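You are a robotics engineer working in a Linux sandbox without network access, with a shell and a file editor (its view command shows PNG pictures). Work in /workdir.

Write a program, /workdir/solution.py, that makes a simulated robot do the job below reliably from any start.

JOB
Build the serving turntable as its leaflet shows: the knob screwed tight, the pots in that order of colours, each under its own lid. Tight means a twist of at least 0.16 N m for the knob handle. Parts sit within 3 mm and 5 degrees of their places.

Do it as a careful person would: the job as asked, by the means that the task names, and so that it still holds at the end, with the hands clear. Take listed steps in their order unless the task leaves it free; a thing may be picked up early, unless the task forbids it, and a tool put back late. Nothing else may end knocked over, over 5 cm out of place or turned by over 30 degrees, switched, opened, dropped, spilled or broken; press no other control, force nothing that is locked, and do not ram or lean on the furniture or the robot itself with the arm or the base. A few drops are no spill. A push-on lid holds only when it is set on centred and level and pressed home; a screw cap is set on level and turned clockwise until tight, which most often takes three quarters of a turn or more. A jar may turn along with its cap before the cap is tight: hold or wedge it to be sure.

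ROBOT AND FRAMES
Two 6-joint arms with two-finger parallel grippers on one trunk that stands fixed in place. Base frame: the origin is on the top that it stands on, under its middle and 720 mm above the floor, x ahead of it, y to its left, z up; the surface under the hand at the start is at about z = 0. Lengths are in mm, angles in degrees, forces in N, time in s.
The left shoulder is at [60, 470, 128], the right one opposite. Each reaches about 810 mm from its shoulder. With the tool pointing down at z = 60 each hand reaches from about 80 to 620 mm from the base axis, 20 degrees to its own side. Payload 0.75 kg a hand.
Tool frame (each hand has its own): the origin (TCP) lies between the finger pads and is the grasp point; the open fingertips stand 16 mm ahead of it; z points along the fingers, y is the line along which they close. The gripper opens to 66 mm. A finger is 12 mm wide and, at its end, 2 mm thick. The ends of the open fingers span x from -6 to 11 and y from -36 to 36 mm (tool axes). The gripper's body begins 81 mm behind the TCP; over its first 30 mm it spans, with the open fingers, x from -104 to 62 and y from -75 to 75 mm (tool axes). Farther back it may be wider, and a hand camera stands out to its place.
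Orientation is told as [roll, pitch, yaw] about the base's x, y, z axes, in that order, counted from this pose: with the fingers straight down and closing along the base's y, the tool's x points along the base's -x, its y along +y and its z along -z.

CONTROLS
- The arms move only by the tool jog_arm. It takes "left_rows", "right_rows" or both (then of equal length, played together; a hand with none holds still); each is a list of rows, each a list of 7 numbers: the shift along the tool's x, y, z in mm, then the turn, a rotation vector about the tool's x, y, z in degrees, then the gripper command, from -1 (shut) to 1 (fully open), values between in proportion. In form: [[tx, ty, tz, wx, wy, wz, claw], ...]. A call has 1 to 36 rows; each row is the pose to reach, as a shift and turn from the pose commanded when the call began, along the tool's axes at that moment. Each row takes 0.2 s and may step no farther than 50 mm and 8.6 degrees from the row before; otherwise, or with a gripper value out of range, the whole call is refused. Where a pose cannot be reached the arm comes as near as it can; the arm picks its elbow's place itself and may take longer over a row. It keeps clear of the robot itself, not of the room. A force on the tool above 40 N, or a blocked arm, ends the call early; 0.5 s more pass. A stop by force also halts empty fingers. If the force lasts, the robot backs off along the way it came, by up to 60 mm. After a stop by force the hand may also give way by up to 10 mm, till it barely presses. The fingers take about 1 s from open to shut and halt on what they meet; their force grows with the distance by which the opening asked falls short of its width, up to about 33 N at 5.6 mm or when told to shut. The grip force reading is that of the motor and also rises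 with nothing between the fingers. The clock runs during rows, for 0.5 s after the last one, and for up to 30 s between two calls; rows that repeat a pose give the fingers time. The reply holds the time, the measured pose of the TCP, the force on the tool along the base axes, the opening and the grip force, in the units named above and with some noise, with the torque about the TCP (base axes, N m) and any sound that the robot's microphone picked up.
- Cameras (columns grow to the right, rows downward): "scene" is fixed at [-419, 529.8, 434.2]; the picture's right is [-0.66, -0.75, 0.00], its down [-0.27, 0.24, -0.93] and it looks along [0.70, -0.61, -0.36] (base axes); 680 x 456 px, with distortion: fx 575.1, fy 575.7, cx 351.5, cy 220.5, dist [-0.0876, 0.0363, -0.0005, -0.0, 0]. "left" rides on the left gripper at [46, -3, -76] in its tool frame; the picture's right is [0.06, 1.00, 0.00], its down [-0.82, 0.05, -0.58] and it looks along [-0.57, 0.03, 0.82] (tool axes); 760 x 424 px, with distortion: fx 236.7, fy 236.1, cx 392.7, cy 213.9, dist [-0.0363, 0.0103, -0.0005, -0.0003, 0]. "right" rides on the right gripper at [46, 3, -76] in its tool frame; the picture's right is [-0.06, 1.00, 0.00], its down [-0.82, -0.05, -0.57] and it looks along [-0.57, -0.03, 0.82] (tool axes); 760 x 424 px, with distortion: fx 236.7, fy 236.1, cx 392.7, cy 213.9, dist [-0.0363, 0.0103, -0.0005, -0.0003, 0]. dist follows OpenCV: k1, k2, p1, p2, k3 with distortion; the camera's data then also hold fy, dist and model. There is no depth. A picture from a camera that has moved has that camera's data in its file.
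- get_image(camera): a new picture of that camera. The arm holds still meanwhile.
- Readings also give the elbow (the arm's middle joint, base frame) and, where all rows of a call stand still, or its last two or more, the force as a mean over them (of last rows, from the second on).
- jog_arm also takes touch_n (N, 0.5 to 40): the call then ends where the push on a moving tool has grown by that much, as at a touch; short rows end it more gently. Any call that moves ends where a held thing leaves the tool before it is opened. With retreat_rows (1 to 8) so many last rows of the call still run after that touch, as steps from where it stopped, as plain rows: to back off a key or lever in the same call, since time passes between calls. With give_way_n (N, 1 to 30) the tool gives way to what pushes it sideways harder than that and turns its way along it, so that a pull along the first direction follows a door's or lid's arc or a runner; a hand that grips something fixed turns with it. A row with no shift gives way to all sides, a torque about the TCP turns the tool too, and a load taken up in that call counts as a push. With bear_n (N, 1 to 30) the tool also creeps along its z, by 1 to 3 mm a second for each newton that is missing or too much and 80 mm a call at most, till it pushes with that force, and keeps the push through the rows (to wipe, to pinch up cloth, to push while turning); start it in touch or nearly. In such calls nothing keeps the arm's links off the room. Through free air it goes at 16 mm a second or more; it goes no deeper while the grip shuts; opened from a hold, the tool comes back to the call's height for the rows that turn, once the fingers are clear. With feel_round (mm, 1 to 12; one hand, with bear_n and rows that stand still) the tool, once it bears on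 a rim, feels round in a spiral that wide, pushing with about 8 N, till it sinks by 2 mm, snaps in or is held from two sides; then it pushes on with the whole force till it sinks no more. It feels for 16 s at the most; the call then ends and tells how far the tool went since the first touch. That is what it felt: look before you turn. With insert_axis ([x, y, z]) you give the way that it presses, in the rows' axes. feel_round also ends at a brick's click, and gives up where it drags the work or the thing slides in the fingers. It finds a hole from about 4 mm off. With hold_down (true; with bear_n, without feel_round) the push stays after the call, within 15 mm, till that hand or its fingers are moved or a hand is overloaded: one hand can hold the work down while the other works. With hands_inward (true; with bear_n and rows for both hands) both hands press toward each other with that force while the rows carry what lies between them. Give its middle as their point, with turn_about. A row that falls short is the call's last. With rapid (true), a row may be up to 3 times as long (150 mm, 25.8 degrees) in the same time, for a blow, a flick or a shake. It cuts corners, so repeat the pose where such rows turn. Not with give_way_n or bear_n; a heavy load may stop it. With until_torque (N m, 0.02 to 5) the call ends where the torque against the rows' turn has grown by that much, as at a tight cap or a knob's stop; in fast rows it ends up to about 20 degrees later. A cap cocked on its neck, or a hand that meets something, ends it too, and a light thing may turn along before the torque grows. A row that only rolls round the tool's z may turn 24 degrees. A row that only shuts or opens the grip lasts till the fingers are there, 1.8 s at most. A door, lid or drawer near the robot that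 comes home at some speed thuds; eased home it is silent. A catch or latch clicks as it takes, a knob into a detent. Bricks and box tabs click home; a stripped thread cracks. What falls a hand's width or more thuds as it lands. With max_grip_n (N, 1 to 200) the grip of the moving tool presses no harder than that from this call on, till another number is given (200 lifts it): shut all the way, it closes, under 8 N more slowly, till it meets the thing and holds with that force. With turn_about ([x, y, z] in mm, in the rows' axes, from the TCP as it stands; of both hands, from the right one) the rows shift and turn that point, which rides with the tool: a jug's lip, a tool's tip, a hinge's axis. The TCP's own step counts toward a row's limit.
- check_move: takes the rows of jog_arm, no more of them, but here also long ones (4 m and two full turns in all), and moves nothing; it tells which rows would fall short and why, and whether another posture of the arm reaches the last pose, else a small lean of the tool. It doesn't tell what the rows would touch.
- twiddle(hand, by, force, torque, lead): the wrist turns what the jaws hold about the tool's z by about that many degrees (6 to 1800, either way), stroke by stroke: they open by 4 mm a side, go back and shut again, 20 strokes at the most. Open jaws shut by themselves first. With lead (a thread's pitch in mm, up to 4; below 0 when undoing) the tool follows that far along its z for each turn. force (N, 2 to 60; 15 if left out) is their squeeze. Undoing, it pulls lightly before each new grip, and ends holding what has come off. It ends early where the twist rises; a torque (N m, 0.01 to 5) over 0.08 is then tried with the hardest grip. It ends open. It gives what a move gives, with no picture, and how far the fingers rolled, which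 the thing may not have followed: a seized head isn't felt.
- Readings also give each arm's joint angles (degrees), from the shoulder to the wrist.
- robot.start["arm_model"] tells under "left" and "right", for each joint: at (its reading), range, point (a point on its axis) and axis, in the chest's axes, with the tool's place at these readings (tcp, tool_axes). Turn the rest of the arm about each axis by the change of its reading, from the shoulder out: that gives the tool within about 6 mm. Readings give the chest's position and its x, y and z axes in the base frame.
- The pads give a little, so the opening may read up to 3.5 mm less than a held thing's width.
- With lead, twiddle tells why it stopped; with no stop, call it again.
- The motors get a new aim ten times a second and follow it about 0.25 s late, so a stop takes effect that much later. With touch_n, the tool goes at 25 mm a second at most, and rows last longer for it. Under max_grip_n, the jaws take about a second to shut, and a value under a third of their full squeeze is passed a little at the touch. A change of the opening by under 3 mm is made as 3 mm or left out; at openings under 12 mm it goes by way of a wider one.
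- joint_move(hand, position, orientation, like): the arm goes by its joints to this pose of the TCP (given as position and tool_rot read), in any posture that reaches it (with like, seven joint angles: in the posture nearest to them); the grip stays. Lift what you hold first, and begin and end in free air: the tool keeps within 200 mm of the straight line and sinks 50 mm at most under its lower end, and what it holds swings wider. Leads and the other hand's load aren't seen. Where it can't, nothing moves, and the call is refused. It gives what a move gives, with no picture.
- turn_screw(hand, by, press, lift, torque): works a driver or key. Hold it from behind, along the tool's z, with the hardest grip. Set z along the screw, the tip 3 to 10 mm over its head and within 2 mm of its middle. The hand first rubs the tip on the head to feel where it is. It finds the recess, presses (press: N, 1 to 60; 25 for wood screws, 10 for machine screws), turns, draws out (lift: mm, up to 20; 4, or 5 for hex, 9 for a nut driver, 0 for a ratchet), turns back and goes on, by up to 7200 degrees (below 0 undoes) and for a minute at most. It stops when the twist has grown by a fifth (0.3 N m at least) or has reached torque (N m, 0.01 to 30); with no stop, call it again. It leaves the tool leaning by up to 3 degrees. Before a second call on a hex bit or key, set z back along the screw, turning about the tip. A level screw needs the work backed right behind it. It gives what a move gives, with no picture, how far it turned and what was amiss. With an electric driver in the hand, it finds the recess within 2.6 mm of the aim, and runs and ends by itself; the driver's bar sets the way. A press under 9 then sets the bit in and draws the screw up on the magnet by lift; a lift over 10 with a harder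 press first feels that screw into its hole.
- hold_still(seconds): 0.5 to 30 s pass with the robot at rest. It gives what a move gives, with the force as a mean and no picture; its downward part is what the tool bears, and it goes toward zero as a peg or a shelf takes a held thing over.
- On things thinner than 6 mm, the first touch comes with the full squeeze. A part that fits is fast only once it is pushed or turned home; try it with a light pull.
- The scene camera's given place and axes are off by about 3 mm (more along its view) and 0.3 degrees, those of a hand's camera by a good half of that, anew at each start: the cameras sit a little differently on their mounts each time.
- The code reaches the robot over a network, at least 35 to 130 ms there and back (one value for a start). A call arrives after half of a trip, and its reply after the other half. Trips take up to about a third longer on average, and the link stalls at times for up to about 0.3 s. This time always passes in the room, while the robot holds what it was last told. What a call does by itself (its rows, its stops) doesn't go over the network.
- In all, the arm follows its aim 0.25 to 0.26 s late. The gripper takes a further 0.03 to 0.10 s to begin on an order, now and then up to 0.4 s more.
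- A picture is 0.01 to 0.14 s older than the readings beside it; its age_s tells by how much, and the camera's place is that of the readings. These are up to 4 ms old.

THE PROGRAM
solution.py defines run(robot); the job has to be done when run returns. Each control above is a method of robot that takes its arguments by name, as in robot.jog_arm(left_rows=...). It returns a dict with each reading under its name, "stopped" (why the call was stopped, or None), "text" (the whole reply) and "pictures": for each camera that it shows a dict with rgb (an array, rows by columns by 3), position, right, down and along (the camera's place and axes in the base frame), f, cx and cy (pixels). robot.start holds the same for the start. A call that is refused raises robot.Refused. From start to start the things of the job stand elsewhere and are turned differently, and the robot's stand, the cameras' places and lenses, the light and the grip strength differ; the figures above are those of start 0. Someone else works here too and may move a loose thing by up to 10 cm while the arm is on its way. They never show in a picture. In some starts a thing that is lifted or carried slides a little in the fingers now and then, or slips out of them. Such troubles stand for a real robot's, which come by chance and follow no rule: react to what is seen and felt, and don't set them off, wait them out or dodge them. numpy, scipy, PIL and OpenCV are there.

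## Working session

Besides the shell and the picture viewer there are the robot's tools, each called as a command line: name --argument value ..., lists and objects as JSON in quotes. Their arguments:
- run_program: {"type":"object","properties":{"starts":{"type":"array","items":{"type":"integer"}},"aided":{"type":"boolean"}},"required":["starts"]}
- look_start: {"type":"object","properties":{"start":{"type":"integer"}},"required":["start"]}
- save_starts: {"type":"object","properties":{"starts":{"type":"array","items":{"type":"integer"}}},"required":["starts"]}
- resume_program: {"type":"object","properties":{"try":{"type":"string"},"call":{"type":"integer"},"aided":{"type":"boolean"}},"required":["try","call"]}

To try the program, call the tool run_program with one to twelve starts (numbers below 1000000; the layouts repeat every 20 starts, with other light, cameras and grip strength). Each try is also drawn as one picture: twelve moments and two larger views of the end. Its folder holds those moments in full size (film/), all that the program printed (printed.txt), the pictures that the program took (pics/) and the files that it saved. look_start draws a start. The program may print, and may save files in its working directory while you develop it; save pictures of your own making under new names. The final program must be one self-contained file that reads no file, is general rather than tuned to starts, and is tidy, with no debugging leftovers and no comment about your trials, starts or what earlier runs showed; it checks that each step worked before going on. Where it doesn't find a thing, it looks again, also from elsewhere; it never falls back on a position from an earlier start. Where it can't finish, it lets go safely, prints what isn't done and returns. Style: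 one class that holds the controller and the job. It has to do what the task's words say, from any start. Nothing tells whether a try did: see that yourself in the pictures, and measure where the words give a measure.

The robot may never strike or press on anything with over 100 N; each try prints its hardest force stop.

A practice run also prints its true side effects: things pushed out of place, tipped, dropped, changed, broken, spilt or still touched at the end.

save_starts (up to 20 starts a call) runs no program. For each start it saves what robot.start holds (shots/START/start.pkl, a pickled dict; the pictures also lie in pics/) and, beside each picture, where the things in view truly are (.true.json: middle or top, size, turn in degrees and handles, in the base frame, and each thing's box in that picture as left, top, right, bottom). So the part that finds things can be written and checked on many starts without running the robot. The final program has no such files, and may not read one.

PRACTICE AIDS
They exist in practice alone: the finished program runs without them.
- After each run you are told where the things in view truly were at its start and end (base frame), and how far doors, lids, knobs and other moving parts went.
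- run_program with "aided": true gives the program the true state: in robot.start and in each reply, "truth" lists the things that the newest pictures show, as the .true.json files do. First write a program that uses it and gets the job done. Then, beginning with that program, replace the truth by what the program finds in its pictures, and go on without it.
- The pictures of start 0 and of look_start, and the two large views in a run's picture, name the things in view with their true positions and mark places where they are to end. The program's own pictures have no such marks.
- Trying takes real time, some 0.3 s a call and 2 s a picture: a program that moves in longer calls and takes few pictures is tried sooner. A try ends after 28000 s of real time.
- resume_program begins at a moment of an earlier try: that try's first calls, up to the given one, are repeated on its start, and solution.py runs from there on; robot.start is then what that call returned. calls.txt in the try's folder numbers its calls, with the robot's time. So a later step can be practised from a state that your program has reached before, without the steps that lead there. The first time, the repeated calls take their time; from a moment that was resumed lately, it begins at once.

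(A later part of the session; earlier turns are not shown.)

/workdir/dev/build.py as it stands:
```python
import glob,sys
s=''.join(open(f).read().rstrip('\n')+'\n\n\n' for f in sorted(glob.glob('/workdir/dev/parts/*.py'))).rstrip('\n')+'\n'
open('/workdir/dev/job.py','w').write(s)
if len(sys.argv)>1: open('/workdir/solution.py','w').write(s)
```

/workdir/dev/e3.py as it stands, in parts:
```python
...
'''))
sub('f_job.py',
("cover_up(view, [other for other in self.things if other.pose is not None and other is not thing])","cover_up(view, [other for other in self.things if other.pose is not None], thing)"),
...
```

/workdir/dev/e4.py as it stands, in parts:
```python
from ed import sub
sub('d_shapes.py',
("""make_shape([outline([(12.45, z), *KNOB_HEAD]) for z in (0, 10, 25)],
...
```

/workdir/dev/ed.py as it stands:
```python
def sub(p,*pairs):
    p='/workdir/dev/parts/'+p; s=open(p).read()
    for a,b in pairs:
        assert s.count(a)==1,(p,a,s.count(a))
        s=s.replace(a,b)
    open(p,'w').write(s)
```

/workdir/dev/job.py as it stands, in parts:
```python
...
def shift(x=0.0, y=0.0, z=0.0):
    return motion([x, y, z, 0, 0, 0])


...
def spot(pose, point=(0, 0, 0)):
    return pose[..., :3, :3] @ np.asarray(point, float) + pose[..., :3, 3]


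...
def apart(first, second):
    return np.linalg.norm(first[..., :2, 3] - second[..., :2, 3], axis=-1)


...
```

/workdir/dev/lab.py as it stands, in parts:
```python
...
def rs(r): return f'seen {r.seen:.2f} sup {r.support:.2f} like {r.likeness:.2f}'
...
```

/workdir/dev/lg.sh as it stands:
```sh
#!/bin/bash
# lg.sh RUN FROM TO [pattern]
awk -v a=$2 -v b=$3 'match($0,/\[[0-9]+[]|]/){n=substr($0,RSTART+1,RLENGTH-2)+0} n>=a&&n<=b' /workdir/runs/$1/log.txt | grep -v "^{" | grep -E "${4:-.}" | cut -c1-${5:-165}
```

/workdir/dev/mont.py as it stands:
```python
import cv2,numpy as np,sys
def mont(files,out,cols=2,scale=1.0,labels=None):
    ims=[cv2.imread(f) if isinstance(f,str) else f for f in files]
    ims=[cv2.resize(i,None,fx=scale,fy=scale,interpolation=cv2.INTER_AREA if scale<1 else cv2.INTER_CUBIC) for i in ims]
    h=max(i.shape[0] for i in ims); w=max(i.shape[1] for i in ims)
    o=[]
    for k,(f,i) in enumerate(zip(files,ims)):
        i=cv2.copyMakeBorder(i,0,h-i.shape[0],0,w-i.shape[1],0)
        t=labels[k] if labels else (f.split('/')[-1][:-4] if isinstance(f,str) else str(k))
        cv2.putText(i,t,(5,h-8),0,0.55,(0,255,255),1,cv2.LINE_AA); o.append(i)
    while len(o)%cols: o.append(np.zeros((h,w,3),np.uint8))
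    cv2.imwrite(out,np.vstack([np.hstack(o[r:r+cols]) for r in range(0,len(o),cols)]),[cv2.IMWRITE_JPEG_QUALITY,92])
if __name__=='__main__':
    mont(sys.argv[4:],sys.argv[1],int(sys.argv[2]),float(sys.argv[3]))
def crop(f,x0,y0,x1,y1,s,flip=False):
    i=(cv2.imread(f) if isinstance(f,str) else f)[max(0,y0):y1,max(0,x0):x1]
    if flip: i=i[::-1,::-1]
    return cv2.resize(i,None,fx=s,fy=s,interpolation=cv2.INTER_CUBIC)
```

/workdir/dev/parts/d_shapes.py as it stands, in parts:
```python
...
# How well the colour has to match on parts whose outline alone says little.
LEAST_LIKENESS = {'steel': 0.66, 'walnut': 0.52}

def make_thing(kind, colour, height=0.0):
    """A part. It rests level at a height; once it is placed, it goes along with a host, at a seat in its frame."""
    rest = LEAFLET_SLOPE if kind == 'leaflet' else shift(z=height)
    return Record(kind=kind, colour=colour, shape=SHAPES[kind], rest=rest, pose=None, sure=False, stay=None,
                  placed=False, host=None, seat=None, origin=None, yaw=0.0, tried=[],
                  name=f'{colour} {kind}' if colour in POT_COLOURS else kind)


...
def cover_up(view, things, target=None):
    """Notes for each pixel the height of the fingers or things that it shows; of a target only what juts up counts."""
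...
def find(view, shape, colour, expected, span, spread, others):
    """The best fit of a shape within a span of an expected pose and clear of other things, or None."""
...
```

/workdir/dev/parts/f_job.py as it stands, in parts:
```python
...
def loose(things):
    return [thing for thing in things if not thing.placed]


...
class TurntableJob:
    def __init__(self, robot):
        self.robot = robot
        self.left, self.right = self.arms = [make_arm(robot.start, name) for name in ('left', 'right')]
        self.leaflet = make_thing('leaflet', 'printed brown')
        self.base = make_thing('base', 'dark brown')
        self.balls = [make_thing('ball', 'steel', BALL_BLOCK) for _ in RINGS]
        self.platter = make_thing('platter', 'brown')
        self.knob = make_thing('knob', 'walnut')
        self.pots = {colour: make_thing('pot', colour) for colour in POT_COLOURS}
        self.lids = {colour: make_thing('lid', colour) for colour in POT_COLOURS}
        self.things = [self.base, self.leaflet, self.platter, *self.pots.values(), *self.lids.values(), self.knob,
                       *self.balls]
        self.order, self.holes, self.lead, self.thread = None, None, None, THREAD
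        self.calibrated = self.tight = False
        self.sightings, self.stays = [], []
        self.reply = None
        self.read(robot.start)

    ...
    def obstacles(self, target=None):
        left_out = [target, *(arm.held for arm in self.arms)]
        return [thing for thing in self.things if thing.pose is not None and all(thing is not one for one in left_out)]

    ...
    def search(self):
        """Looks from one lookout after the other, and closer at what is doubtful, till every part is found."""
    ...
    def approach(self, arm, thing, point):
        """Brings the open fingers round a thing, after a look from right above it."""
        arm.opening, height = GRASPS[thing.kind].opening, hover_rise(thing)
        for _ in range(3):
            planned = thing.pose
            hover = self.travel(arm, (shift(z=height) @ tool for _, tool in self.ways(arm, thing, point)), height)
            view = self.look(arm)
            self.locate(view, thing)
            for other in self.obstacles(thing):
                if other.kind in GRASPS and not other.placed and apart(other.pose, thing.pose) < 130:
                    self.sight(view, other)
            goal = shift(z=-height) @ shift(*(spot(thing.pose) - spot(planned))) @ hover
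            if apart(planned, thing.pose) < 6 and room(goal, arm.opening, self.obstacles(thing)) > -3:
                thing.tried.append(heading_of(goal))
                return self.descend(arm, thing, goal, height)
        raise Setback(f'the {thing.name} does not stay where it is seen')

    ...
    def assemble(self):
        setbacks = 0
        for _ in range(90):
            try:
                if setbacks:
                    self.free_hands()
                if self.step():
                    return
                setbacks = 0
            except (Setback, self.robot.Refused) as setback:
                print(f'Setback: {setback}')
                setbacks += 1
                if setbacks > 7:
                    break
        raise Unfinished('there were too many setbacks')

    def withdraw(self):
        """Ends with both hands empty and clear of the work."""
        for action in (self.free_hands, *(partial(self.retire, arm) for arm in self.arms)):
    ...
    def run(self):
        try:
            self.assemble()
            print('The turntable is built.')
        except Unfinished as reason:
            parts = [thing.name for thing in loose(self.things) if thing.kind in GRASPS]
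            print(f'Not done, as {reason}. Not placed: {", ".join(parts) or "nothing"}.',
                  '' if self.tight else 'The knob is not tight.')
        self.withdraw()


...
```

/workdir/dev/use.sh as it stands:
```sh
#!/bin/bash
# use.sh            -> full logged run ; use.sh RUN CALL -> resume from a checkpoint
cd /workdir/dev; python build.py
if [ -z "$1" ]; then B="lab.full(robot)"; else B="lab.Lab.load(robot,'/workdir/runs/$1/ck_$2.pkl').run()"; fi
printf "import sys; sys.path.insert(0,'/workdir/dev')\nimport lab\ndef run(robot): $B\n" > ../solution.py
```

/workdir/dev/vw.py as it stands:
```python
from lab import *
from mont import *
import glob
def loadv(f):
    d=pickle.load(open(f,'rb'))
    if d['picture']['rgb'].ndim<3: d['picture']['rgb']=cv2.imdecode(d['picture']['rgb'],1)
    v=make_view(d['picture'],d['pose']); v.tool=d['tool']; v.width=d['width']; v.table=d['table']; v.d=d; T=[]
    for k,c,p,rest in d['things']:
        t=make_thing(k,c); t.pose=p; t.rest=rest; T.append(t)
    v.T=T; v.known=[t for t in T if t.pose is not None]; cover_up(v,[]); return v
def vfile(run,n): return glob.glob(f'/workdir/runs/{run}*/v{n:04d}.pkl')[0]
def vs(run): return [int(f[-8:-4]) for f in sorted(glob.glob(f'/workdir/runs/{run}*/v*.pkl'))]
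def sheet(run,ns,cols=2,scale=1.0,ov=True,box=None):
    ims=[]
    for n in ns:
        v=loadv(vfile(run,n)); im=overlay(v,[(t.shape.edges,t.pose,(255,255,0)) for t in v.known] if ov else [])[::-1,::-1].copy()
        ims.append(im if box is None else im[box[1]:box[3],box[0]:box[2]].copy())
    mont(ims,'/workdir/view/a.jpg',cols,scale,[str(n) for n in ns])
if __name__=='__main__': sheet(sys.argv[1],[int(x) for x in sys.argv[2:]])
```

View /workdir/view/a.jpg

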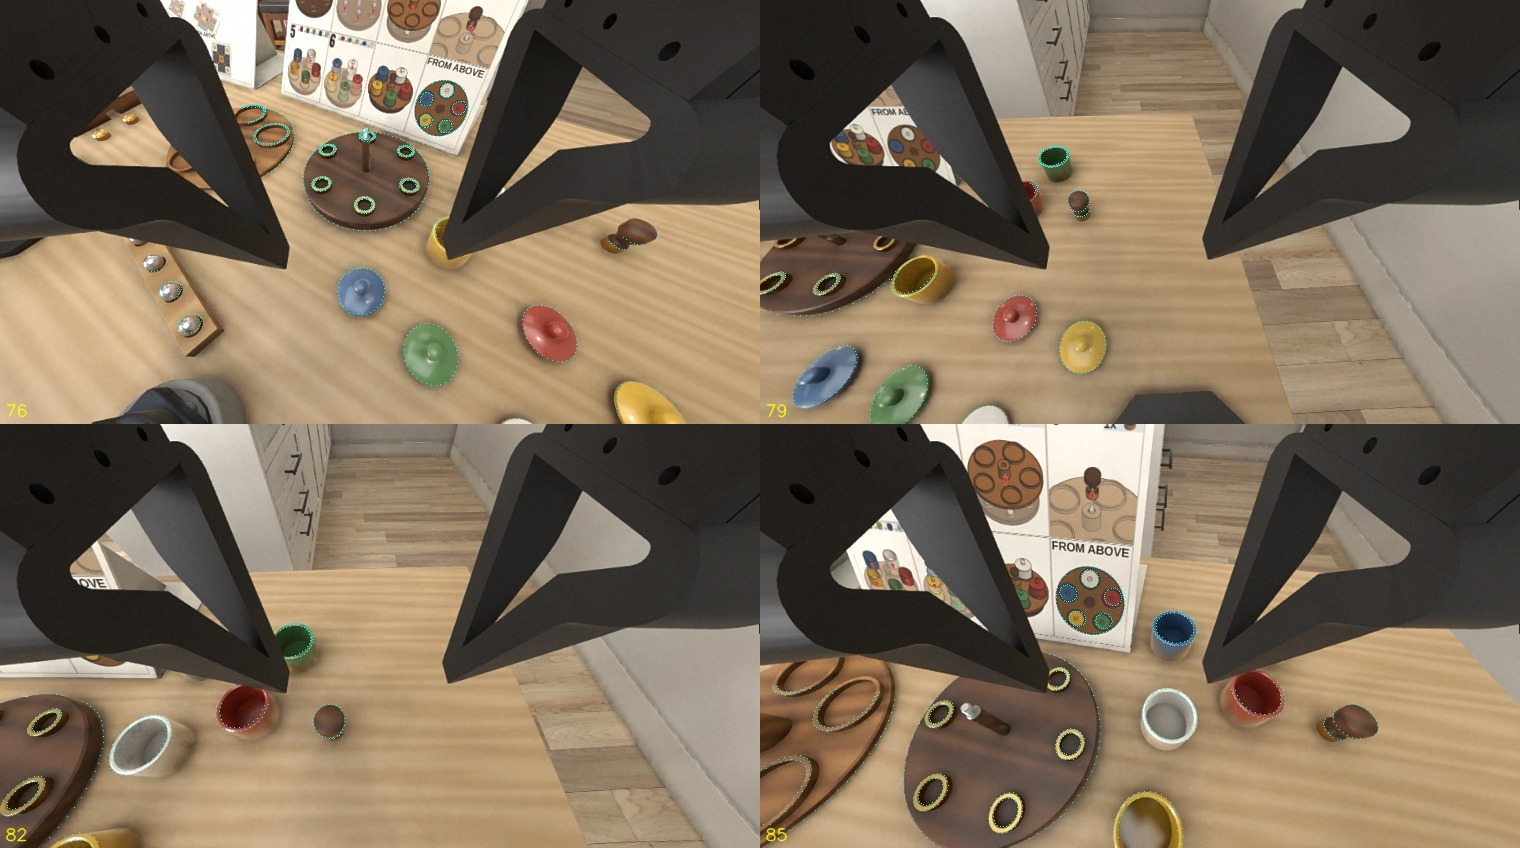

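```bash
cd /workdir/dev && python - <<'E'
from vw import *
v=loadv(vfile('029_start16',76)); print([(t.name,spot(t.pose).round().tolist()) for t in v.known])
sheet('029_start16',[65,68],2,1.0)
v=loadv(vfile('029_start16',68)); b=make_thing('ball','steel',11); b.pose=shift(138,267,11); cover_up(v,v.known,b)
r=find(v,b.shape,'steel',b.pose,12,(50,50,.3,.3,.3,20),()); print(r and rs(r))
r=find(v,b.shape,'steel',shift(*v.pose[:2,3],11),400,(50,50,.3,.3,.3,20),v.known); print(r and (rs(r),spot(r.pose)))
E
```

```text
[('base', [370.0, 1.0, 0.0]), ('leaflet', [528.0, -66.0, 59.0]), ('platter', [336.0, 268.0, 0.0]), ('red pot', [434.0, -267.0, 0.0]), ('green pot', [517.0, -310.0, 0.0]), ('yellow pot', [303.0, -155.0, 0.0]), ('blue pot', [512.0, -177.0, 0.0]), ('white pot', [399.0, -171.0, 0.0]), ('red lid', [252.0, -284.0, 0.0]), ('green lid', [175.0, -172.0, 0.0]), ('yellow lid', [214.0, -373.0, 0.0]), ('blue lid', [201.0, -78.0, 0.0]), ('white lid', [134.0, -273.0, 0.0]), ('knob', [413.0, -362.0, 0.0]), ('ball', [123.0, 217.0, 11.0]), ('ball', [97.0, 118.0, 11.0]), ('ball', [152.0, 315.0, 11.0]), ('ball', [109.0, 167.0, 11.0]), ('ball', [83.0, 68.0, 11.0])]
seen 1.00 sup 0.79 like 0.83
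('seen 1.00 sup 0.79 like 0.82', array([138.3, 265.2,  11. ]))
```

View /workdir/view/a.jpg

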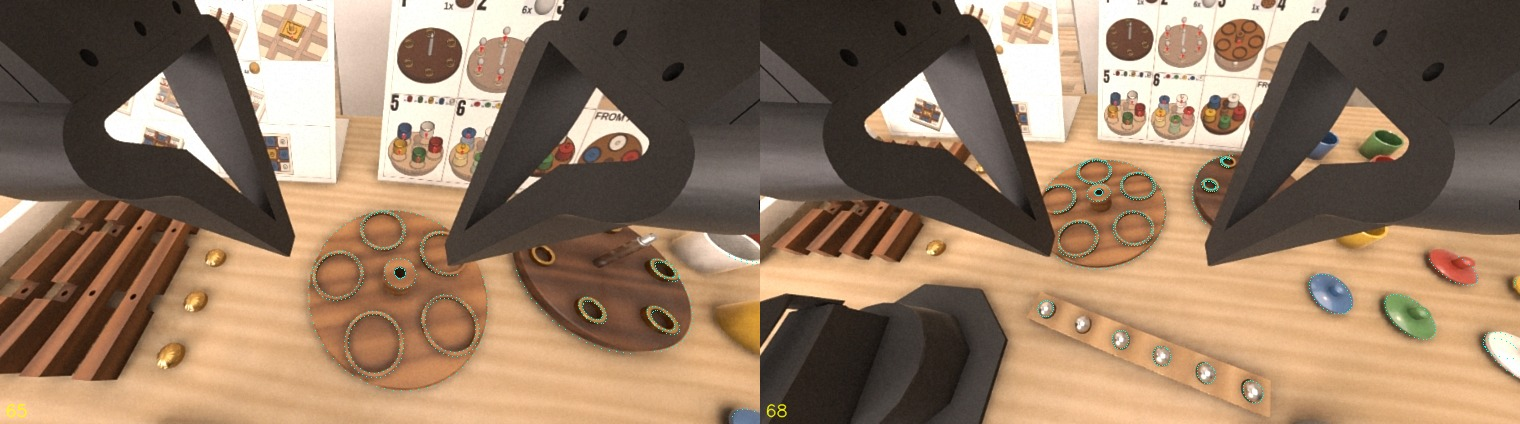

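```bash
cd /workdir/dev && python - <<'E'
from ed import sub
sub('d_shapes.py',("'walnut': 0.52}","'walnut': 0.55}"))
sub('f_job.py',("""                if setbacks > 7:
                    break
""","""                if setbacks > 7:
                    break
                if setbacks % 3 == 0:
                    for thing in loose(self.parts):
                        thing.sure = False
"""),
("""        self.things = [self.base, self.leaflet, self.platter, *self.pots.values(), *self.lids.values(), self.knob,
                       *self.balls]
""","""        self.parts = [self.platter, *self.pots.values(), *self.lids.values(), self.knob, *self.balls]
        self.things = [self.base, self.leaflet, *self.parts]
"""),
("""            parts = [thing.name for thing in loose(self.things) if thing.kind in GRASPS]
            print(f'Not done, as {reason}. Not placed: {", ".join(parts) or "nothing"}.',
                  '' if self.tight else 'The knob is not tight.')
""","""            names = ', '.join(thing.name for thing in loose(self.parts)) or 'nothing'
            print(f'Not done, as {reason}. Not placed: {names}.', '' if self.tight else 'The knob is not tight.')
"""),
("""            for other in self.obstacles(thing):
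                if other.kind in GRASPS and not other.placed and apart(other.pose, thing.pose) < 130:
""","""            for other in loose(self.parts):
                if other is not thing and apart(other.pose, thing.pose) < 130:
"""))
E
./use.sh; cat ../solution.py
```

```text
import sys; sys.path.insert(0,'/workdir/dev')
import lab
def run(robot): lab.full(robot)
```

run_program --starts '[27,2001,2003,2005]'

```text
start 27: the program ran to its end; ended at 816 s after 534 calls; force stops 0; side effects: none; picture: runs/034_start27/film.png
truly, at the start (base frame, mm): turntable base middle [345.0, 4.0, 50.0], turned -80.0 degrees; steel ball middle [92.0, 324.0, 21.0], turned -75.0 degrees; steel ball middle [105.0, 274.0, 21.0], turned -75.0 degrees; steel ball middle [119.0, 224.0, 21.0], turned -75.0 degrees; steel ball middle [133.0, 174.0, 21.0], turned -75.0 degrees; steel ball middle [147.0, 124.0, 21.0], turned -75.0 degrees; steel ball middle [161.0, 74.0, 21.0], turned -75.0 degrees; platter middle [334.0, 270.0, 22.0], turned -95.0 degrees; relish pot middle [401.0, -177.0, 21.0], turned -84.0 degrees; pot lid middle [142.0, -361.0, 16.0], turned -94.0 degrees; relish pot middle [526.0, -144.0, 21.0], turned -88.0 degrees; pot lid middle [123.0, -46.0, 16.0], turned -114.0 degrees; relish pot middle [303.0, -159.0, 21.0], turned -96.0 degrees; pot lid middle [236.0, -365.0, 16.0], turned -57.0 degrees; relish pot middle [516.0, -251.0, 21.0], turned -124.0 degrees; pot lid middle [142.0, -169.0, 16.0], turned -128.0 degrees
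truly, at the end (base frame, mm): turntable base middle [326.0, -15.0, 50.0], turned -91.0 degrees; platter middle [326.0, -16.0, 64.0], turned -134.0 degrees; relish pot middle [395.0, 21.0, 73.0], turned 93.0 degrees; pot lid middle [395.0, 22.0, 102.0], turned 129.0 degrees; relish pot middle [314.0, 60.0, 73.0], turned 168.0 degrees; pot lid middle [314.0, 59.0, 102.0], turned 84.0 degrees; relish pot middle [251.0, -3.0, 73.0], turned -145.0 degrees; pot lid middle [251.0, -3.0, 102.0], turned 180.0 degrees; relish pot middle [293.0, -83.0, 73.0], turned -81.0 degrees; pot lid middle [293.0, -83.0, 102.0], turned -144.0 degrees; relish pot middle [381.0, -68.0, 73.0], turned -121.0 degrees; pot lid middle [381.0, -68.0, 102.0], turned -81.0 degrees; knob handle middle [326.0, -15.0, 114.0], turned -95.0 degrees; rosette middle [280.0, 530.0, 8.0], turned -90.0 degrees; rosette middle [220.0, 530.0, 8.0], turned -90.0 degrees; ceiling beam middle [320.0, 591.0, 15.0], turned 0.0 degrees
[332] Setback: the green pot is not where it was
The turntable is built.

start 2001: the program ran to its end; ended at 756 s after 507 calls; force stops 0; side effects: none; picture: runs/034_start2001/film.png
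truly, at the start (base frame, mm): turntable base middle [343.0, -9.0, 50.0], turned -100.0 degrees; steel ball middle [153.0, 276.0, 21.0], turned -84.0 degrees; steel ball middle [159.0, 225.0, 21.0], turned -84.0 degrees; steel ball middle [164.0, 173.0, 21.0], turned -84.0 degrees; steel ball middle [170.0, 121.0, 21.0], turned -84.0 degrees; steel ball middle [176.0, 70.0, 21.0], turned -84.0 degrees; platter middle [358.0, 283.0, 22.0], turned -97.0 degrees; relish pot middle [410.0, -177.0, 21.0], turned -81.0 degrees; pot lid middle [153.0, -366.0, 16.0], turned -86.0 degrees; relish pot middle [536.0, -142.0, 21.0], turned -73.0 degrees; pot lid middle [154.0, -120.0, 16.0], turned -97.0 degrees; relish pot middle [323.0, -178.0, 21.0], turned -81.0 degrees; pot lid middle [375.0, -346.0, 16.0], turned -98.0 degrees; relish pot middle [504.0, -266.0, 21.0], turned -91.0 degrees; pot lid middle [177.0, -230.0, 16.0], turned -60.0 degrees; relish pot middle [421.0, -255.0, 21.0], turned -95.0 degrees
truly, at the end (base frame, mm): turntable base middle [338.0, -16.0, 50.0], turned -124.0 degrees; platter middle [338.0, -16.0, 64.0], turned -143.0 degrees; relish pot middle [412.0, 9.0, 73.0], turned 43.0 degrees; pot lid middle [412.0, 8.0, 102.0], turned 58.0 degrees; relish pot middle [339.0, 63.0, 73.0], turned 109.0 degrees; pot lid middle [339.0, 63.0, 102.0], turned 12.0 degrees; relish pot middle [265.0, 8.0, 73.0], turned -37.0 degrees; pot lid middle [265.0, 7.0, 102.0], turned -52.0 degrees; relish pot middle [293.0, -78.0, 73.0], turned -49.0 degrees; pot lid middle [294.0, -78.0, 102.0], turned -67.0 degrees; relish pot middle [384.0, -76.0, 73.0], turned -60.0 degrees; pot lid middle [385.0, -75.0, 102.0], turned 86.0 degrees; knob handle middle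 [338.0, -16.0, 114.0], turned -65.0 degrees; rosette middle [280.0, 530.0, 8.0], turned -90.0 degrees; rosette middle [220.0, 530.0, 8.0], turned -90.0 degrees; rosette middle [340.0, 530.0, 8.0], turned -90.0 degrees
[373] Setback: the blue pot is not where it was
The turntable is built.

start 2003: the program ran to its end; ended at 781 s after 520 calls; force stops 0; side effects: none; picture: runs/034_start2003/film.png
truly, at the start (base frame, mm): turntable base middle [351.0, -13.0, 50.0], turned -93.0 degrees; steel ball middle [184.0, 258.0, 21.0], turned -93.0 degrees; steel ball middle [181.0, 206.0, 21.0], turned -93.0 degrees; steel ball middle [178.0, 154.0, 21.0], turned -93.0 degrees; steel ball middle [176.0, 102.0, 21.0], turned -93.0 degrees; platter middle [352.0, 272.0, 22.0], turned -82.0 degrees; relish pot middle [411.0, -179.0, 21.0], turned -99.0 degrees; pot lid middle [111.0, -326.0, 16.0], turned -105.0 degrees; relish pot middle [500.0, -179.0, 21.0], turned -95.0 degrees; pot lid middle [190.0, -109.0, 16.0], turned -85.0 degrees; relish pot middle [326.0, -176.0, 21.0], turned -94.0 degrees; pot lid middle [238.0, -375.0, 16.0], turned -105.0 degrees; relish pot middle [590.0, -197.0, 21.0], turned -115.0 degrees; pot lid middle [231.0, -272.0, 16.0], turned -85.0 degrees; relish pot middle [435.0, -261.0, 21.0], turned -80.0 degrees; pot lid middle [339.0, -264.0, 16.0], turned -93.0 degrees
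truly, at the end (base frame, mm): turntable base middle [346.0, -25.0, 50.0], turned -162.0 degrees; platter middle [345.0, -23.0, 64.0], turned 135.0 degrees; relish pot middle [422.0, -11.0, 73.0], turned -117.0 degrees; pot lid middle [423.0, -11.0, 102.0], turned 0.0 degrees; relish pot middle [358.0, 52.0, 73.0], turned -47.0 degrees; pot lid middle [358.0, 52.0, 102.0], turned 5.0 degrees; relish pot middle [278.0, 10.0, 73.0], turned -137.0 degrees; pot lid middle [278.0, 11.0, 102.0], turned -67.0 degrees; relish pot middle [292.0, -78.0, 73.0], turned -139.0 degrees; pot lid middle [292.0, -78.0, 102.0], turned -75.0 degrees; relish pot middle [382.0, -91.0, 73.0], turned -18.0 degrees; pot lid middle [382.0, -90.0, 102.0], turned 62.0 degrees; knob handle middle [346.0, -25.0, 114.0], turned -164.0 degrees; rosette middle [280.0, 530.0, 8.0], turned -90.0 degrees; rosette middle [220.0, 530.0, 8.0], turned -90.0 degrees; rosette middle [340.0, 530.0, 8.0], turned -90.0 degrees
The turntable is built.

start 2005: the program ran to its end; ended at 849 s after 566 calls; force stops 0; side effects: none; picture: runs/034_start2005/film.png
truly, at the start (base frame, mm): turntable base middle [322.0, 10.0, 50.0], turned -94.0 degrees; steel ball middle [108.0, 308.0, 21.0], turned -87.0 degrees; steel ball middle [111.0, 256.0, 21.0], turned -87.0 degrees; steel ball middle [117.0, 152.0, 21.0], turned -87.0 degrees; steel ball middle [120.0, 100.0, 21.0], turned -87.0 degrees; steel ball middle [123.0, 48.0, 21.0], turned -87.0 degrees; platter middle [279.0, 255.0, 22.0], turned -91.0 degrees; relish pot middle [387.0, -148.0, 21.0], turned -93.0 degrees; pot lid middle [186.0, -351.0, 16.0], turned -69.0 degrees; relish pot middle [467.0, -186.0,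 21.0], turned -94.0 degrees; pot lid middle [124.0, -151.0, 16.0], turned -55.0 degrees; relish pot middle [306.0, -179.0, 21.0], turned -74.0 degrees; pot lid middle [402.0, -382.0, 16.0], turned -105.0 degrees; relish pot middle [604.0, -213.0, 21.0], turned -55.0 degrees; pot lid middle [126.0, -246.0, 16.0], turned -97.0 degrees; relish pot middle [436.0, -286.0, 21.0], turned -92.0 degrees
truly, at the end (base frame, mm): turntable base middle [308.0, -2.0, 50.0], turned -99.0 degrees; platter middle [308.0, -2.0, 64.0], turned -137.0 degrees; relish pot middle [378.0, 31.0, 73.0], turned -22.0 degrees; pot lid middle [378.0, 31.0, 102.0], turned 90.0 degrees; relish pot middle [300.0, 75.0, 73.0], turned 55.0 degrees; pot lid middle [299.0, 76.0, 102.0], turned 61.0 degrees; relish pot middle [232.0, 14.0, 73.0], turned -93.0 degrees; pot lid middle [232.0, 14.0, 102.0], turned -32.0 degrees; relish pot middle [272.0, -68.0, 73.0], turned -52.0 degrees; pot lid middle [272.0, -68.0, 102.0], turned -108.0 degrees; relish pot middle [362.0, -56.0, 73.0], turned 17.0 degrees; pot lid middle [362.0, -56.0, 102.0], turned 72.0 degrees; knob handle middle [308.0, -2.0, 114.0], turned -92.0 degrees; rosette middle [220.0, 530.0, 8.0], turned -90.0 degrees; rosette middle [340.0, 530.0, 8.0], turned -90.0 degrees; rosette middle [400.0, 530.0, 8.0], turned -90.0 degrees
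  [531] jog_arm STOP stopped in row 7 (right hand): the held thing left the tool; the commanded pose is now the measured one
  [531] SOUND ['heard: thud']
[532] Setback: the yellow lid has slipped out
The turntable is built.
```

```bash
cd /workdir/dev && python dg.py 034; ./lg.sh 034_start2005 520 566 . 150 | head -70
```

```text
034_start2001 | 81:search 39 ; 373:!the blue pot is not where it was ; 380:search 6
   ins ['337:yellow pot s1', '452:white lid s1'] refused 4 ['433']
   twist 0.06 0.0 0.02 0.03 0.05 0.06 0.06 -0.06* 0.33 0.3 0.31
   grip []
034_start2003 | 84:search 42
   ins ['319:yellow pot s1'] refused 0 []
   twist 0.05 0.07 0.03 0.07 0.04 0.04 0.07 -0.03* 0.31 0.31 0.5
   grip []
034_start2005 | 81:search 39 ; 531:STOP the held thing left the tool ; [531] SOUND ['heard: thud'] ; 532:!the yellow lid has slipped out ; 540:search 6
   ins ['330:yellow pot s2 FAIL'] refused 0 []
   twist 0.04 0.04 0.05 0.04 0.08 0.04 0.04 -0.01* 0.33 0.49 0.32
   grip ['337:yellow pot[-0.1, -0.5, -4.7, -0.6, -0.0]', '549:yellow lid[-0.0, -0.4, -8.4, -0.1, -0.1]']
034_start27 | 93:search 51 ; 332:!the green pot is not where it was ; 339:search 6
   ins [] refused 2 ['464']
   twist 0.05 0.05 0.03 0.07 0.08 0.05 0.07 -0.02* 0.3 0.4 0.27
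   grip ['474:white lid[1.4, 2.7, -2.7, 0.1, 0.1]']
[520|790s]     down at [280.7 -65.5 120.1] err [ 0.4 -0.1  0.1] rot [ 0.  -0.3 -0. ] w 14.3 F [-0.1, 1.1, 10.4] T [-0.3, 0.11, 0.04]
[520|790s]   inserted True
[523|793s] look right [277.9 -64.8 141.8]
[523|793s]   see platter [314.4  -0.5  40.9] seen 0.22 sup 0.84 like 0.60 tilt 0.3 d=[-0.2  0.9 -1.1]
[523|793s]   see green lid [277.9 -68.1  87.7] seen 0.86 sup 0.80 like 0.80 tilt 3.6 d=[0.2 0.1 0.7]
=== STEP 523 placed 17 real 711
[526|798s] look right [ 410.3 -381.    71.4]
[526|798s]   see yellow lid [ 408.4 -382.6    0.8] seen 0.97 sup 0.93 like 0.70 tilt 0.1 d=[ 1.3 -1.8  0.8]
[527|801s] shut on yellow lid lean 0 j6 -2 in tool [ 4.   0.2 10.1]
[528|802s]   width 14.5
  [531] jog_arm STOP stopped in row 7 (right hand): the held thing left the tool; the commanded pose is now the measured one
  [531] SOUND ['heard: thud']
[532|807s] SETBACK the yellow lid has slipped out
=== STEP 534 placed 17 real 721
[537|811s] look right [ 409.2 -382.1  160.9]
[537|811s]   see platter none
[537|811s]   FIND yellow lid [ 410.5 -382.2    0.3] seen 1.00 sup 0.93 like 0.72 tilt 0.0
[540|813s] look right [ 411.7 -382.3  161.5]
[540|813s]   see platter none
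[540|813s]   see yellow lid [ 410.8 -381.9    0.3] seen 1.00 sup 0.93 like 0.71 tilt 0.0 d=[0.3 0.3 0.3]
[540|813s] searched in 6 calls
order ('white', 'blue', 'yellow', 'green', 'red')
errors [-0.3  0.4 -0.6  0.8 -0.4 -2.6  1.2  0.8  0.3 -0.1 -0.   0.   0.  -0.2  0.1 -0.2 -0.1 -0. ] [ 0.2 -0.1  0.  -0.4 -1.9  2.2 -1.2 -0.9 -0.2 -0.1 
[543|816s] look right [ 413.9 -383.6   71.7]
[543|816s]   see yellow lid [ 410.7 -382.3    0.8] seen 0.97 sup 0.93 like 0.72 tilt 0.1 d=[-0.1 -0.4  0.8]
[544|818s] shut on yellow lid lean 0 j6 27 in tool [3.9 0.5 9.2]
[545|819s]   width 14.3
[549|827s] look right [180.1  37.9 176.6]
[549|827s]   grip yellow lid [-0.  -0.4 -8.4 -0.1 -0.1 -0. ] sup 0.82 w 14.5
[549|827s]   see yellow pot [237.3  13.3  52. ] seen 0.72 sup 0.92 like 0.76 tilt 0.1 d=[-1.3 -0.2  0. ]
[554|834s] insert yellow lid at [238.   16.9 140.9] err [-0.2 -0.2 11.3] rot [ 0.  0. -0.] w 14.5 F [4.2, 11.6, 2.9] T [-0.16, 0.08, 0.01]
[555|836s]     down at [239.6  17.  130.4] err [ 1.4 -0.   0.7] rot [ 0.1  0.2 -0. ] w 14.5 F [-1.4, -2.1, 3.1] T [-0.04, 0.05, -0.03]
[556|837s]     down at [239.4  17.1 130. ] err [1.2 0.1 0.4] rot [ 0.  -0.3  0.1] w 14.5 F [3.0, 7.9, 2.5] T [0.0, -0.01, 0.03]
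[556|837s]   inserted True
[559|840s] look right [238.9  16.9 152.3]
[559|840s]   see platter [314.7  -1.4  41.1] seen 0.21 sup 0.80 like 0.57 tilt 0.1 d=[ 0.3 -1.  -0.9]
[559|840s]   see yellow lid [238.2  13.5  87.5] seen 0.89 sup 0.78 like 0.78 tilt 0.6 d=[-0.4  2.6  0.5]
=== STEP 559 placed 18 real 749
[560|840s] look right [238.9  16.9 152.3]
[560|840s]   see platter [314.7  -1.5  41.1] seen 0.22 sup 0.76 like 0.51 tilt 0.1 d=[-0.  -0.  -0.9]
[560|840s]   see red lid [369.7 -56.6  84.9] seen 0.47 sup 0.81 like 0.54 tilt 1.9 d=[ 0.7 -0.4 -2.1]
[560|840s]   see green lid [278.5 -68.3  87.4] seen 0.53 sup 0.78 like 0.73 tilt 0.1 d=[-0.9  1.7  0.4]
[560|840s]   see yellow lid [238.2  13.5  87.2] seen 0.89 sup 0.78 like 0.79 tilt 5.8 d=[-0.4  2.6  0.2]
[560|840s]   see blue lid [305.7  76.5  86.8] seen 0.42 sup 0.73 like 0.71 tilt 0.8 d=[ 2.7  1.8 -0.2]
[560|840s]   see white lid none
[563|844s] look right [311.7  -8.  198.9]
[563|844s]   see platter [314.5  -1.2  40.8] seen 0.26 sup 0.86 like 0.53 tilt 0.5 d=[-0.2  0.2 -1.2]
[563|844s]   see white lid [382.9  29.6  89. ] seen 0.58 sup 0.84 like 0.84 tilt 1.4 d=[-0.8 -2.9  2. ]
```

```bash
cd /workdir/runs && grep -H -B3 -A1 "left the tool\|slipped out" 0[23]*/log.txt | cut -c1-170 | head -60; grep -h "  grip " 0[23]*/log.txt | awk '{ if (match($0,/\[[-0-9. ]+\] sup/)) print }' | python3 -c "
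import sys,re
import numpy as np
from collections import defaultdict
D=defaultdict(list)
for l in sys.stdin:
    k=re.search(r'grip (.*?) \[',l)[1].split()[-1]; x=np.array(l.split('[')[2].split(']')[0].split(),float); D[k].append(x)
for k,v in D.items():
    v=np.array(v); print(k,len(v),'big z:',v[np.abs(v[:,2])>3,2].tolist())
"
```

```text
020_start19/log.txt-[215|354s]     spiral at [356.8 -13.1 148.8] err [ 1.8  0.3 13.5] rot [-0.3 -0.2 -0. ] w 30.4 F [-7.7, -12.7, 1.3] T [0.05, 0.0, 0.01]
020_start19/log.txt-[216|361s]     spiral at [355.1 -13.3 143.8] err [0.1 0.1 8.6] rot [ 0.4  0.6 -0.4] w 30.4 F [-12.4, -20.2, -2.2] T [0.14, -0.02, 0.06]
020_start19/log.txt-[216|361s]   inserted True
020_start19/log.txt:  [217] jog_arm STOP stopped in row 13 (right hand): the held thing left the tool; the commanded pose is now the measured one
020_start19/log.txt-[220|372s]   roll True j6 135 at [349.5  -9.5 147. ]  w 0.0 F [3.7, 5.5, 0.7] T [-0.07, -0.01, 0.02]
--
021_start2/log.txt-[99|173s]   see ball [172.1 143.9  10.9] seen 1.00 sup 0.79 like 0.88 tilt 0.0 d=[ 1.3  1.8 -0.1]
021_start2/log.txt-[99|173s]   see ball [167.7 250.   11. ] seen 1.00 sup 0.60 like 0.75 tilt 0.0 d=[0.2 0.2 0. ]
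021_start2/log.txt-[99|173s]   see ball [171.1 195.6  11.1] seen 1.00 sup 0.68 like 0.79 tilt 0.0 d=[2.2 0.4 0.1]
021_start2/log.txt:  [101] jog_arm STOP stopped in row 2 (right hand): the held thing left the tool; the commanded pose is now the measured one
021_start2/log.txt-[102|178s] shut on ball lean 20 j6 -1 in tool [ 4.9  0.2 11.9]
--
022_start9/log.txt-[184|300s]     down at [275.  -96.4 125.1] err [ 0.6  1.9 51.5] rot [-0.3  0.6 -0. ] w 36.4 F [7.9, -6.5, -2.2] T [0.32, -0.08, 0.14]
022_start9/log.txt-[185|302s]     down at [274.6 -96.7 118.6] err [ 0.2  1.6 45. ] rot [-0.1  0.   0.5] w 36.4 F [9.2, -6.8, 0.8] T [0.17, 0.09, 0.01]
022_start9/log.txt-[186|309s]     spiral at [274.5 -99.8 108.8] err [ 0.1 -1.5 35.2] rot [0.6 0.4 0.1] w 36.4 F [3.3, -8.2, -5.3] T [-0.11, -0.05, -0.01]
022_start9/log.txt:  [187] jog_arm STOP stopped in row 11 (left hand): the held thing left the tool; the commanded pose is now the measured one
022_start9/log.txt-[188|313s]     down at [ 263.8 -102.5   69.5] err [-10.6  -4.2  -4.1] rot [0.8 0.4 1. ] w 0.0 F [-0.3, 0.3, -0.4] T [0.13, -0.02, 0.0]
022_start9/log.txt-[188|313s]   inserted False
022_start9/log.txt:[188|313s] SETBACK the platter has slipped out
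022_start9/log.txt-=== STEP 190 placed 6 real 274
--
025_start8/log.txt-[359|568s]   see blue pot [ 527.2 -172.1   -1.1] seen 0.15 sup 0.60 like 0.61 tilt 0.1 d=[-0.5  1.4 -1.1]
025_start8/log.txt-[362|572s] shut on green pot lean 20 j6 -15 in tool [ 4.2 -0.9  0.5]
025_start8/log.txt-[363|574s]   width 54.5
025_start8/log.txt:  [366] jog_arm STOP stopped in row 5 (right hand): the held thing left the tool; the commanded pose is now the measured one
025_start8/log.txt-[367|578s] SETBACK the right hand was stopped on its way
--
026_start6/log.txt-[405|565s]   see red lid none
026_start6/log.txt-[412|574s] shut on red pot lean 0 j6 -1 in tool [6.2 0.5 3.6]
026_start6/log.txt-[413|575s]   width 55.1
026_start6/log.txt:  [416] jog_arm STOP stopped in row 4 (right hand): the held thing left the tool; the commanded pose is now the measured one
026_start6/log.txt-[417|579s] SETBACK the right hand was stopped on its way
--
027_start11/log.txt-[220|287s]   see platter [366.2 324.    0.2] seen 1.26 sup 0.84 like 0.62 tilt 0.1 d=[-0.1  0.1  0.2]
027_start11/log.txt-[224|293s] shut on platter lean 10 j6 2 in tool [ 3.5 -0.5 -0.1]
027_start11/log.txt-[225|294s]   width 37.7
027_start11/log.txt:  [228] jog_arm STOP stopped in row 6 (left hand): the held thing left the tool; the commanded pose is now the measured one
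027_start11/log.txt:[229|299s] SETBACK the platter has slipped out
027_start11/log.txt-=== STEP 231 placed 6 real 209
--
029_start17/log.txt-[540|822s]   see blue lid [ 173.4 -264.8    0.3] seen 0.97 sup 0.93 like 0.86 tilt 0.1 d=[ 0.1 -0.8  0.3]
029_start17/log.txt-[541|824s] shut on blue lid lean 0 j6 -1 in tool [ 4.4 -0.2  9. ]
029_start17/log.txt-[542|825s]   width 14.6
029_start17/log.txt:  [545] jog_arm STOP stopped in row 11 (right hand): the held thing left the tool; the commanded pose is now the measured one
029_start17/log.txt-  [545] SOUND ['heard: thud']
029_start17/log.txt:[546|831s] SETBACK the blue lid has slipped out
029_start17/log.txt-=== STEP 548 placed 16 real 667
--
034_start2005/log.txt-[526|798s]   see yellow lid [ 408.4 -382.6    0.8] seen 0.97 sup 0.93 like 0.70 tilt 0.1 d=[ 1.3 -1.8  0.8]
034_start2005/log.txt-[527|801s] shut on yellow lid lean 0 j6 -2 in tool [ 4.   0.2 10.1]
034_start2005/log.txt-[528|802s]   width 14.5
034_start2005/log.txt:  [531] jog_arm STOP stopped in row 7 (right hand): the held thing left the tool; the commanded pose is now the measured one
034_start2005/log.txt-  [531] SOUND ['heard: thud']
034_start2005/log.txt:[532|807s] SETBACK the yellow lid has slipped out
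034_start2005/log.txt-=== STEP 534 placed 17 real 721
platter 19 big z: []
knob 9 big z: [3.6]
pot 91 big z: [-4.9, -5.9, -5.5, -4.7]
lid 85 big z: [-7.6, -8.4]
```

```bash
cd /workdir/dev; for x in "025_start8 362 385" "026_start6 412 430" "027_start11 224 245" "029_start17 541 560"; do set -- $x; echo == $1; ./lg.sh $1 $2 $3 "look|FIND|SETB|STOP|shut" 130 | head -9; done; ls ../runs/034_start2005 | grep -v "^v0\|^ck_"; grep -n "^53[01]\b\|^ *53[01]" ../runs/034_start2005/calls.txt | cut -c1-600
```

```text
== 025_start8
[362|572s] shut on green pot lean 20 j6 -15 in tool [ 4.2 -0.9  0.5]
  [366] jog_arm STOP stopped in row 5 (right hand): the held thing left the tool; the commanded pose is now the measured one
[367|578s] SETBACK the right hand was stopped on its way
[372|583s] look right [ 542.4 -205.2  160.4]
[372|583s]   FIND green pot [ 615.4 -167.6    0.4] seen 1.00 sup 0.67 like 0.75 tilt 0.1
[375|585s] look right [ 540.4 -208.9  160.4]
[378|589s] look right [ 616.7 -165.8   71.3]
[380|592s] shut on green pot lean 30 j6 -18 in tool [ 3.8 -0.2 -0.6]
[385|600s] look right [255.5 -56.1 120.2]
== 026_start6
[412|574s] shut on red pot lean 0 j6 -1 in tool [6.2 0.5 3.6]
  [416] jog_arm STOP stopped in row 4 (right hand): the held thing left the tool; the commanded pose is now the measured one
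[417|579s] SETBACK the right hand was stopped on its way
[422|584s] look right [ 427.9 -274.2  159.5]
[422|584s]   FIND red pot [ 426.9 -275.4   -0.2] seen 1.00 sup 0.91 like 0.78 tilt 0.1
[425|586s] look right [ 426.3 -275.5  160.1]
[428|589s] look right [ 430.5 -276.8   69.9]
[429|592s] shut on red pot lean 0 j6 29 in tool [3.8 0.9 0.1]
== 027_start11
[224|293s] shut on platter lean 10 j6 2 in tool [ 3.5 -0.5 -0.1]
  [228] jog_arm STOP stopped in row 6 (left hand): the held thing left the tool; the commanded pose is now the measured one
[229|299s] SETBACK the platter has slipped out
[234|304s] look left [367.5 320.  161.4]
[234|304s]   FIND platter [367.3 323.8   0.2] seen 1.71 sup 0.88 like 0.73 tilt 0.1
[237|306s] look left [367.2 323.5 160.7]
[240|310s] look left [363.   12.7 157.9]
[241|310s] look left [363.1  12.7 157.9]
[244|315s] look left [368.6 321.   72.4]
== 029_start17
[541|824s] shut on blue lid lean 0 j6 -1 in tool [ 4.4 -0.2  9. ]
  [545] jog_arm STOP stopped in row 11 (right hand): the held thing left the tool; the commanded pose is now the measured one
[546|831s] SETBACK the blue lid has slipped out
[551|835s] look right [ 177.1 -190.2  159.9]
[551|835s]   FIND blue lid [ 214.  -276.8   -0.1] seen 0.67 sup 0.90 like 0.86 tilt 0.1
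[554|837s] look right [ 213.7 -278.5  159.2]
[557|841s] look right [ 222.1 -481.    72.3]
[559|844s] shut on white lid lean 1 j6 -1 in tool [3.8 0.8 9.2]
calls.txt
film
film.png
log.txt
pics
printed.txt
solution.py
530:530 803.8 s check_move
531:531 806.3 s jog_arm
```

```bash
cd /workdir/dev; python build.py x; awk 'length>120{print FILENAME": "FNR}' ../solution.py; python -m pyflakes ../solution.py 2>&1 | head; wc ../solution.py
```

```text
../solution.py: 1102
python3.13: No module named pyflakes
 1599  9560 80430 ../solution.py
```

run_program --starts '[2000,2002]'

```text
start 2000: the program ran to its end; ended at 832 s after 558 calls; force stops 0; side effects: none; picture: runs/035_start2000/film.png
truly, at the start (base frame, mm): turntable base middle [356.0, -89.0, 50.0], turned -83.0 degrees; steel ball middle [147.0, 332.0, 21.0], turned -87.0 degrees; steel ball middle [150.0, 280.0, 21.0], turned -87.0 degrees; steel ball middle [153.0, 228.0, 21.0], turned -87.0 degrees; steel ball middle [156.0, 176.0, 21.0], turned -87.0 degrees; steel ball middle [159.0, 124.0, 21.0], turned -87.0 degrees; steel ball middle [162.0, 72.0, 21.0], turned -87.0 degrees; platter middle [353.0, 186.0, 22.0], turned -89.0 degrees; relish pot middle [394.0, -267.0, 21.0], turned -108.0 degrees; pot lid middle [119.0, -331.0, 16.0], turned -123.0 degrees; relish pot middle [551.0, -261.0, 21.0], turned -115.0 degrees; pot lid middle [147.0, -180.0, 16.0], turned -119.0 degrees; relish pot middle [295.0, -285.0, 21.0], turned -97.0 degrees; pot lid middle [296.0, -471.0, 16.0], turned -117.0 degrees; relish pot middle [522.0, -397.0, 21.0], turned -111.0 degrees; pot lid middle [217.0, -317.0, 16.0], turned -87.0 degrees
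truly, at the end (base frame, mm): turntable base middle [356.0, -89.0, 50.0], turned -83.0 degrees; platter middle [356.0, -89.0, 64.0], turned -115.0 degrees; relish pot middle [410.0, -32.0, 73.0], turned -84.0 degrees; pot lid middle [411.0, -32.0, 102.0], turned -83.0 degrees; relish pot middle [320.0, -21.0, 73.0], turned 5.0 degrees; pot lid middle [319.0, -21.0, 102.0], turned -133.0 degrees; relish pot middle [280.0, -101.0, 73.0], turned -85.0 degrees; pot lid middle [280.0, -101.0, 102.0], turned 5.0 degrees; relish pot middle [347.0, -165.0, 73.0], turned -82.0 degrees; pot lid middle [348.0, -165.0, 102.0], turned -11.0 degrees; relish pot middle [426.0, -120.0, 73.0], turned -84.0 degrees; pot lid middle [426.0, -120.0, 102.0], turned 2.0 degrees; knob handle middle [356.0, -89.0, 114.0], turned -44.0 degrees; rosette middle [280.0, 430.0, 8.0], turned -90.0 degrees; rosette middle [220.0, 430.0, 8.0], turned -90.0 degrees; rosette middle [340.0, 430.0, 8.0], turned -90.0 degrees
The turntable is built.

start 2002: the program ran to its end; ended at 480 s after 349 calls; force stops 0; side effects: none; picture: runs/035_start2002/film.png
truly, at the start (base frame, mm): turntable base middle [317.0, -62.0, 50.0], turned -90.0 degrees; steel ball middle [166.0, 349.0, 21.0], turned -88.0 degrees; steel ball middle [168.0, 297.0, 21.0], turned -88.0 degrees; steel ball middle [169.0, 245.0, 21.0], turned -88.0 degrees; steel ball middle [170.0, 193.0, 21.0], turned -88.0 degrees; steel ball middle [172.0, 141.0, 21.0], turned -88.0 degrees; steel ball middle [173.0, 89.0, 21.0], turned -88.0 degrees; platter middle [346.0, 252.0, 22.0], turned -78.0 degrees; relish pot middle [403.0, -227.0, 21.0], turned -107.0 degrees; pot lid middle [97.0, -290.0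, 16.0], turned -112.0 degrees; relish pot middle [508.0, -231.0, 21.0], turned -89.0 degrees; pot lid middle [145.0, -124.0, 16.0], turned -67.0 degrees; relish pot middle [296.0, -218.0, 21.0], turned -83.0 degrees; pot lid middle [348.0, -412.0, 16.0], turned -113.0 degrees; relish pot middle [522.0, -345.0, 21.0], turned -78.0 degrees; pot lid middle [219.0, -350.0, 16.0], turned -104.0 degrees
truly, at the end (base frame, mm): turntable base middle [316.0, -64.0, 50.0], turned -91.0 degrees; platter middle [315.0, -65.0, 64.0], turned -108.0 degrees; relish pot middle [403.0, -227.0, 21.0], turned -107.0 degrees; pot lid middle [97.0, -290.0, 16.0], turned -112.0 degrees; relish pot middle [508.0, -231.0, 21.0], turned -89.0 degrees; pot lid middle [145.0, -124.0, 16.0], turned -67.0 degrees; relish pot middle [296.0, -218.0, 21.0], turned -83.0 degrees; pot lid middle [348.0, -412.0, 16.0], turned -113.0 degrees; relish pot middle [522.0, -345.0, 21.0], turned -78.0 degrees; pot lid middle [219.0, -350.0, 16.0], turned -104.0 degrees; relish pot middle [405.0, -327.0, 21.0], turned -86.0 degrees; pot lid middle [307.0, -317.0, 16.0], turned -93.0 degrees; knob handle middle [320.0, -55.0, 119.0], turned -40.0 degrees; rosette middle [280.0, 480.0, 8.0], turned -90.0 degrees; rosette middle [220.0, 480.0, 8.0], turned -90.0 degrees; rosette middle [340.0, 480.0, 8.0], turned -90.0 degrees
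Setback: not in its seat: knob
Not done, as these were not found: knob. Not placed: red pot, green pot, yellow pot, blue pot, white pot, red lid, green lid, yellow lid, blue lid, white lid, knob. The knob is not tight.
```

```bash
cd /workdir/runs/035_start2002; ls pics | grep png | tr '\n' ' '; sed -n 205,290p calls.txt | tr '\n' ';'
```

```text
000_left.png 000_right.png 000_scene.png 008_left.png 011_left.png 015_left.png 018_left.png 022_left.png 025_left.png 031_right.png 035_right.png 038_right.png 042_right.png 045_right.png 049_right.png 052_right.png 056_right.png 060_right.png 063_right.png 069_left.png 073_left.png 076_left.png 080_left.png 086_right.png 092_left.png 096_left.png 102_right.png 110_right.png 116_right.png 120_right.png 134_right.png 138_right.png 144_left.png 151_left.png 162_left.png 166_left.png 172_left.png 180_left.png 184_left.png 191_left.png 202_left.png 206_left.png 213_left.png 224_left.png 227_left.png 228_left.png 232_left.png 235_left.png 242_left.png 256_left.png 261_right.png 268_right.png 280_right.png 283_right.png 287_right.png 290_right.png 294_right.png 297_right.png 300_right.png 303_right.png 309_left.png 314_right.png 320_left.png 325_right.png 330_left.png 335_right.png 339_right.png 342_right.png 345_right.png 348_right.png 353_left.png 357_left.png 362_right.png 367_left.png 372_right.png 377_left.png 381_left.png 384_left.png 387_left.png 205 274.2 s jog_arm;206 275.4 s jog_arm;207 277.0 s jog_arm;208 277.2 s check_move;209 281.6 s jog_arm;210 281.7 s get_image;211 284.2 s jog_arm;212 285.2 s jog_arm;213 286.2 s jog_arm;214 287.4 s jog_arm;215 288.4 s jog_arm;216 289.4 s jog_arm;217 290.4 s jog_arm;218 292.0 s jog_arm;219 293.6 s jog_arm;220 296.8 s jog_arm;221 298.0 s jog_arm;222 300.2 s jog_arm;223 300.3 s get_image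;224 300.6 s check_move;225 304.4 s jog_arm;226 304.6 s check_move;227 307.4 s jog_arm;228 307.5 s get_image;229 310.0 s jog_arm;230 311.2 s jog_arm;231 312.8 s jog_arm;232 313.0 s check_move;233 317.8 s jog_arm;234 317.9 s get_image;235 319.6 s jog_arm;236 320.6 s jog_arm;237 322.2 s jog_arm;238 340.0 s jog_arm;239 340.8 s joint_move;240 349.6 s jog_arm;241 350.4 s joint_move;242 351.2 s joint_move;243 352.8 s jog_arm;244 354.6 s jog_arm;245 354.7 s get_image;246 354.9 s check_move;247 356.8 s jog_arm;248 356.9 s get_image;249 357.1 s check_move;250 360.5 s jog_arm;251 360.6 s get_image;252 360.9 s check_move;253 366.2 s jog_arm;254 366.3 s get_image;255 367.4 s jog_arm;256 367.6 s check_move;257 371.0 s jog_arm;258 371.1 s get_image;259 371.8 s check_move;260 373.2 s jog_arm;261 373.3 s get_image;262 373.8 s check_move;263 376.4 s jog_arm;264 376.5 s get_image;265 377.2 s check_move;266 379.4 s jog_arm;267 379.5 s get_image;268 380.3 s check_move;269 383.3 s jog_arm;270 383.4 s check_move;271 386.6 s jog_arm;272 386.7 s get_image;273 387.3 s check_move;274 390.5 s jog_arm;275 390.6 s check_move;276 393.8 s jog_arm;277 393.9 s get_image;278 394.7 s check_move;279 397.9 s jog_arm;280 398.0 s check_move;281 401.0 s jog_arm;282 401.1 s get_image;283 401.7 s check_move;284 404.7 s jog_arm;285 404.8 s check_move;286 407.4 s jog_arm;287 407.5 s get_image;288 408.2 s check_move;289 410.8 s jog_arm;290 410.9 s check_move;
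```

```bash
cd /workdir/runs/035_start2002/pics; python ../../../dev/mont.py /workdir/view/a.jpg 2 1.0 261_right.png 268_right.png 280_right.png 283_right.png 287_right.png 290_right.png; cd /workdir/dev; ./use.sh
```

```text
(no output)
```

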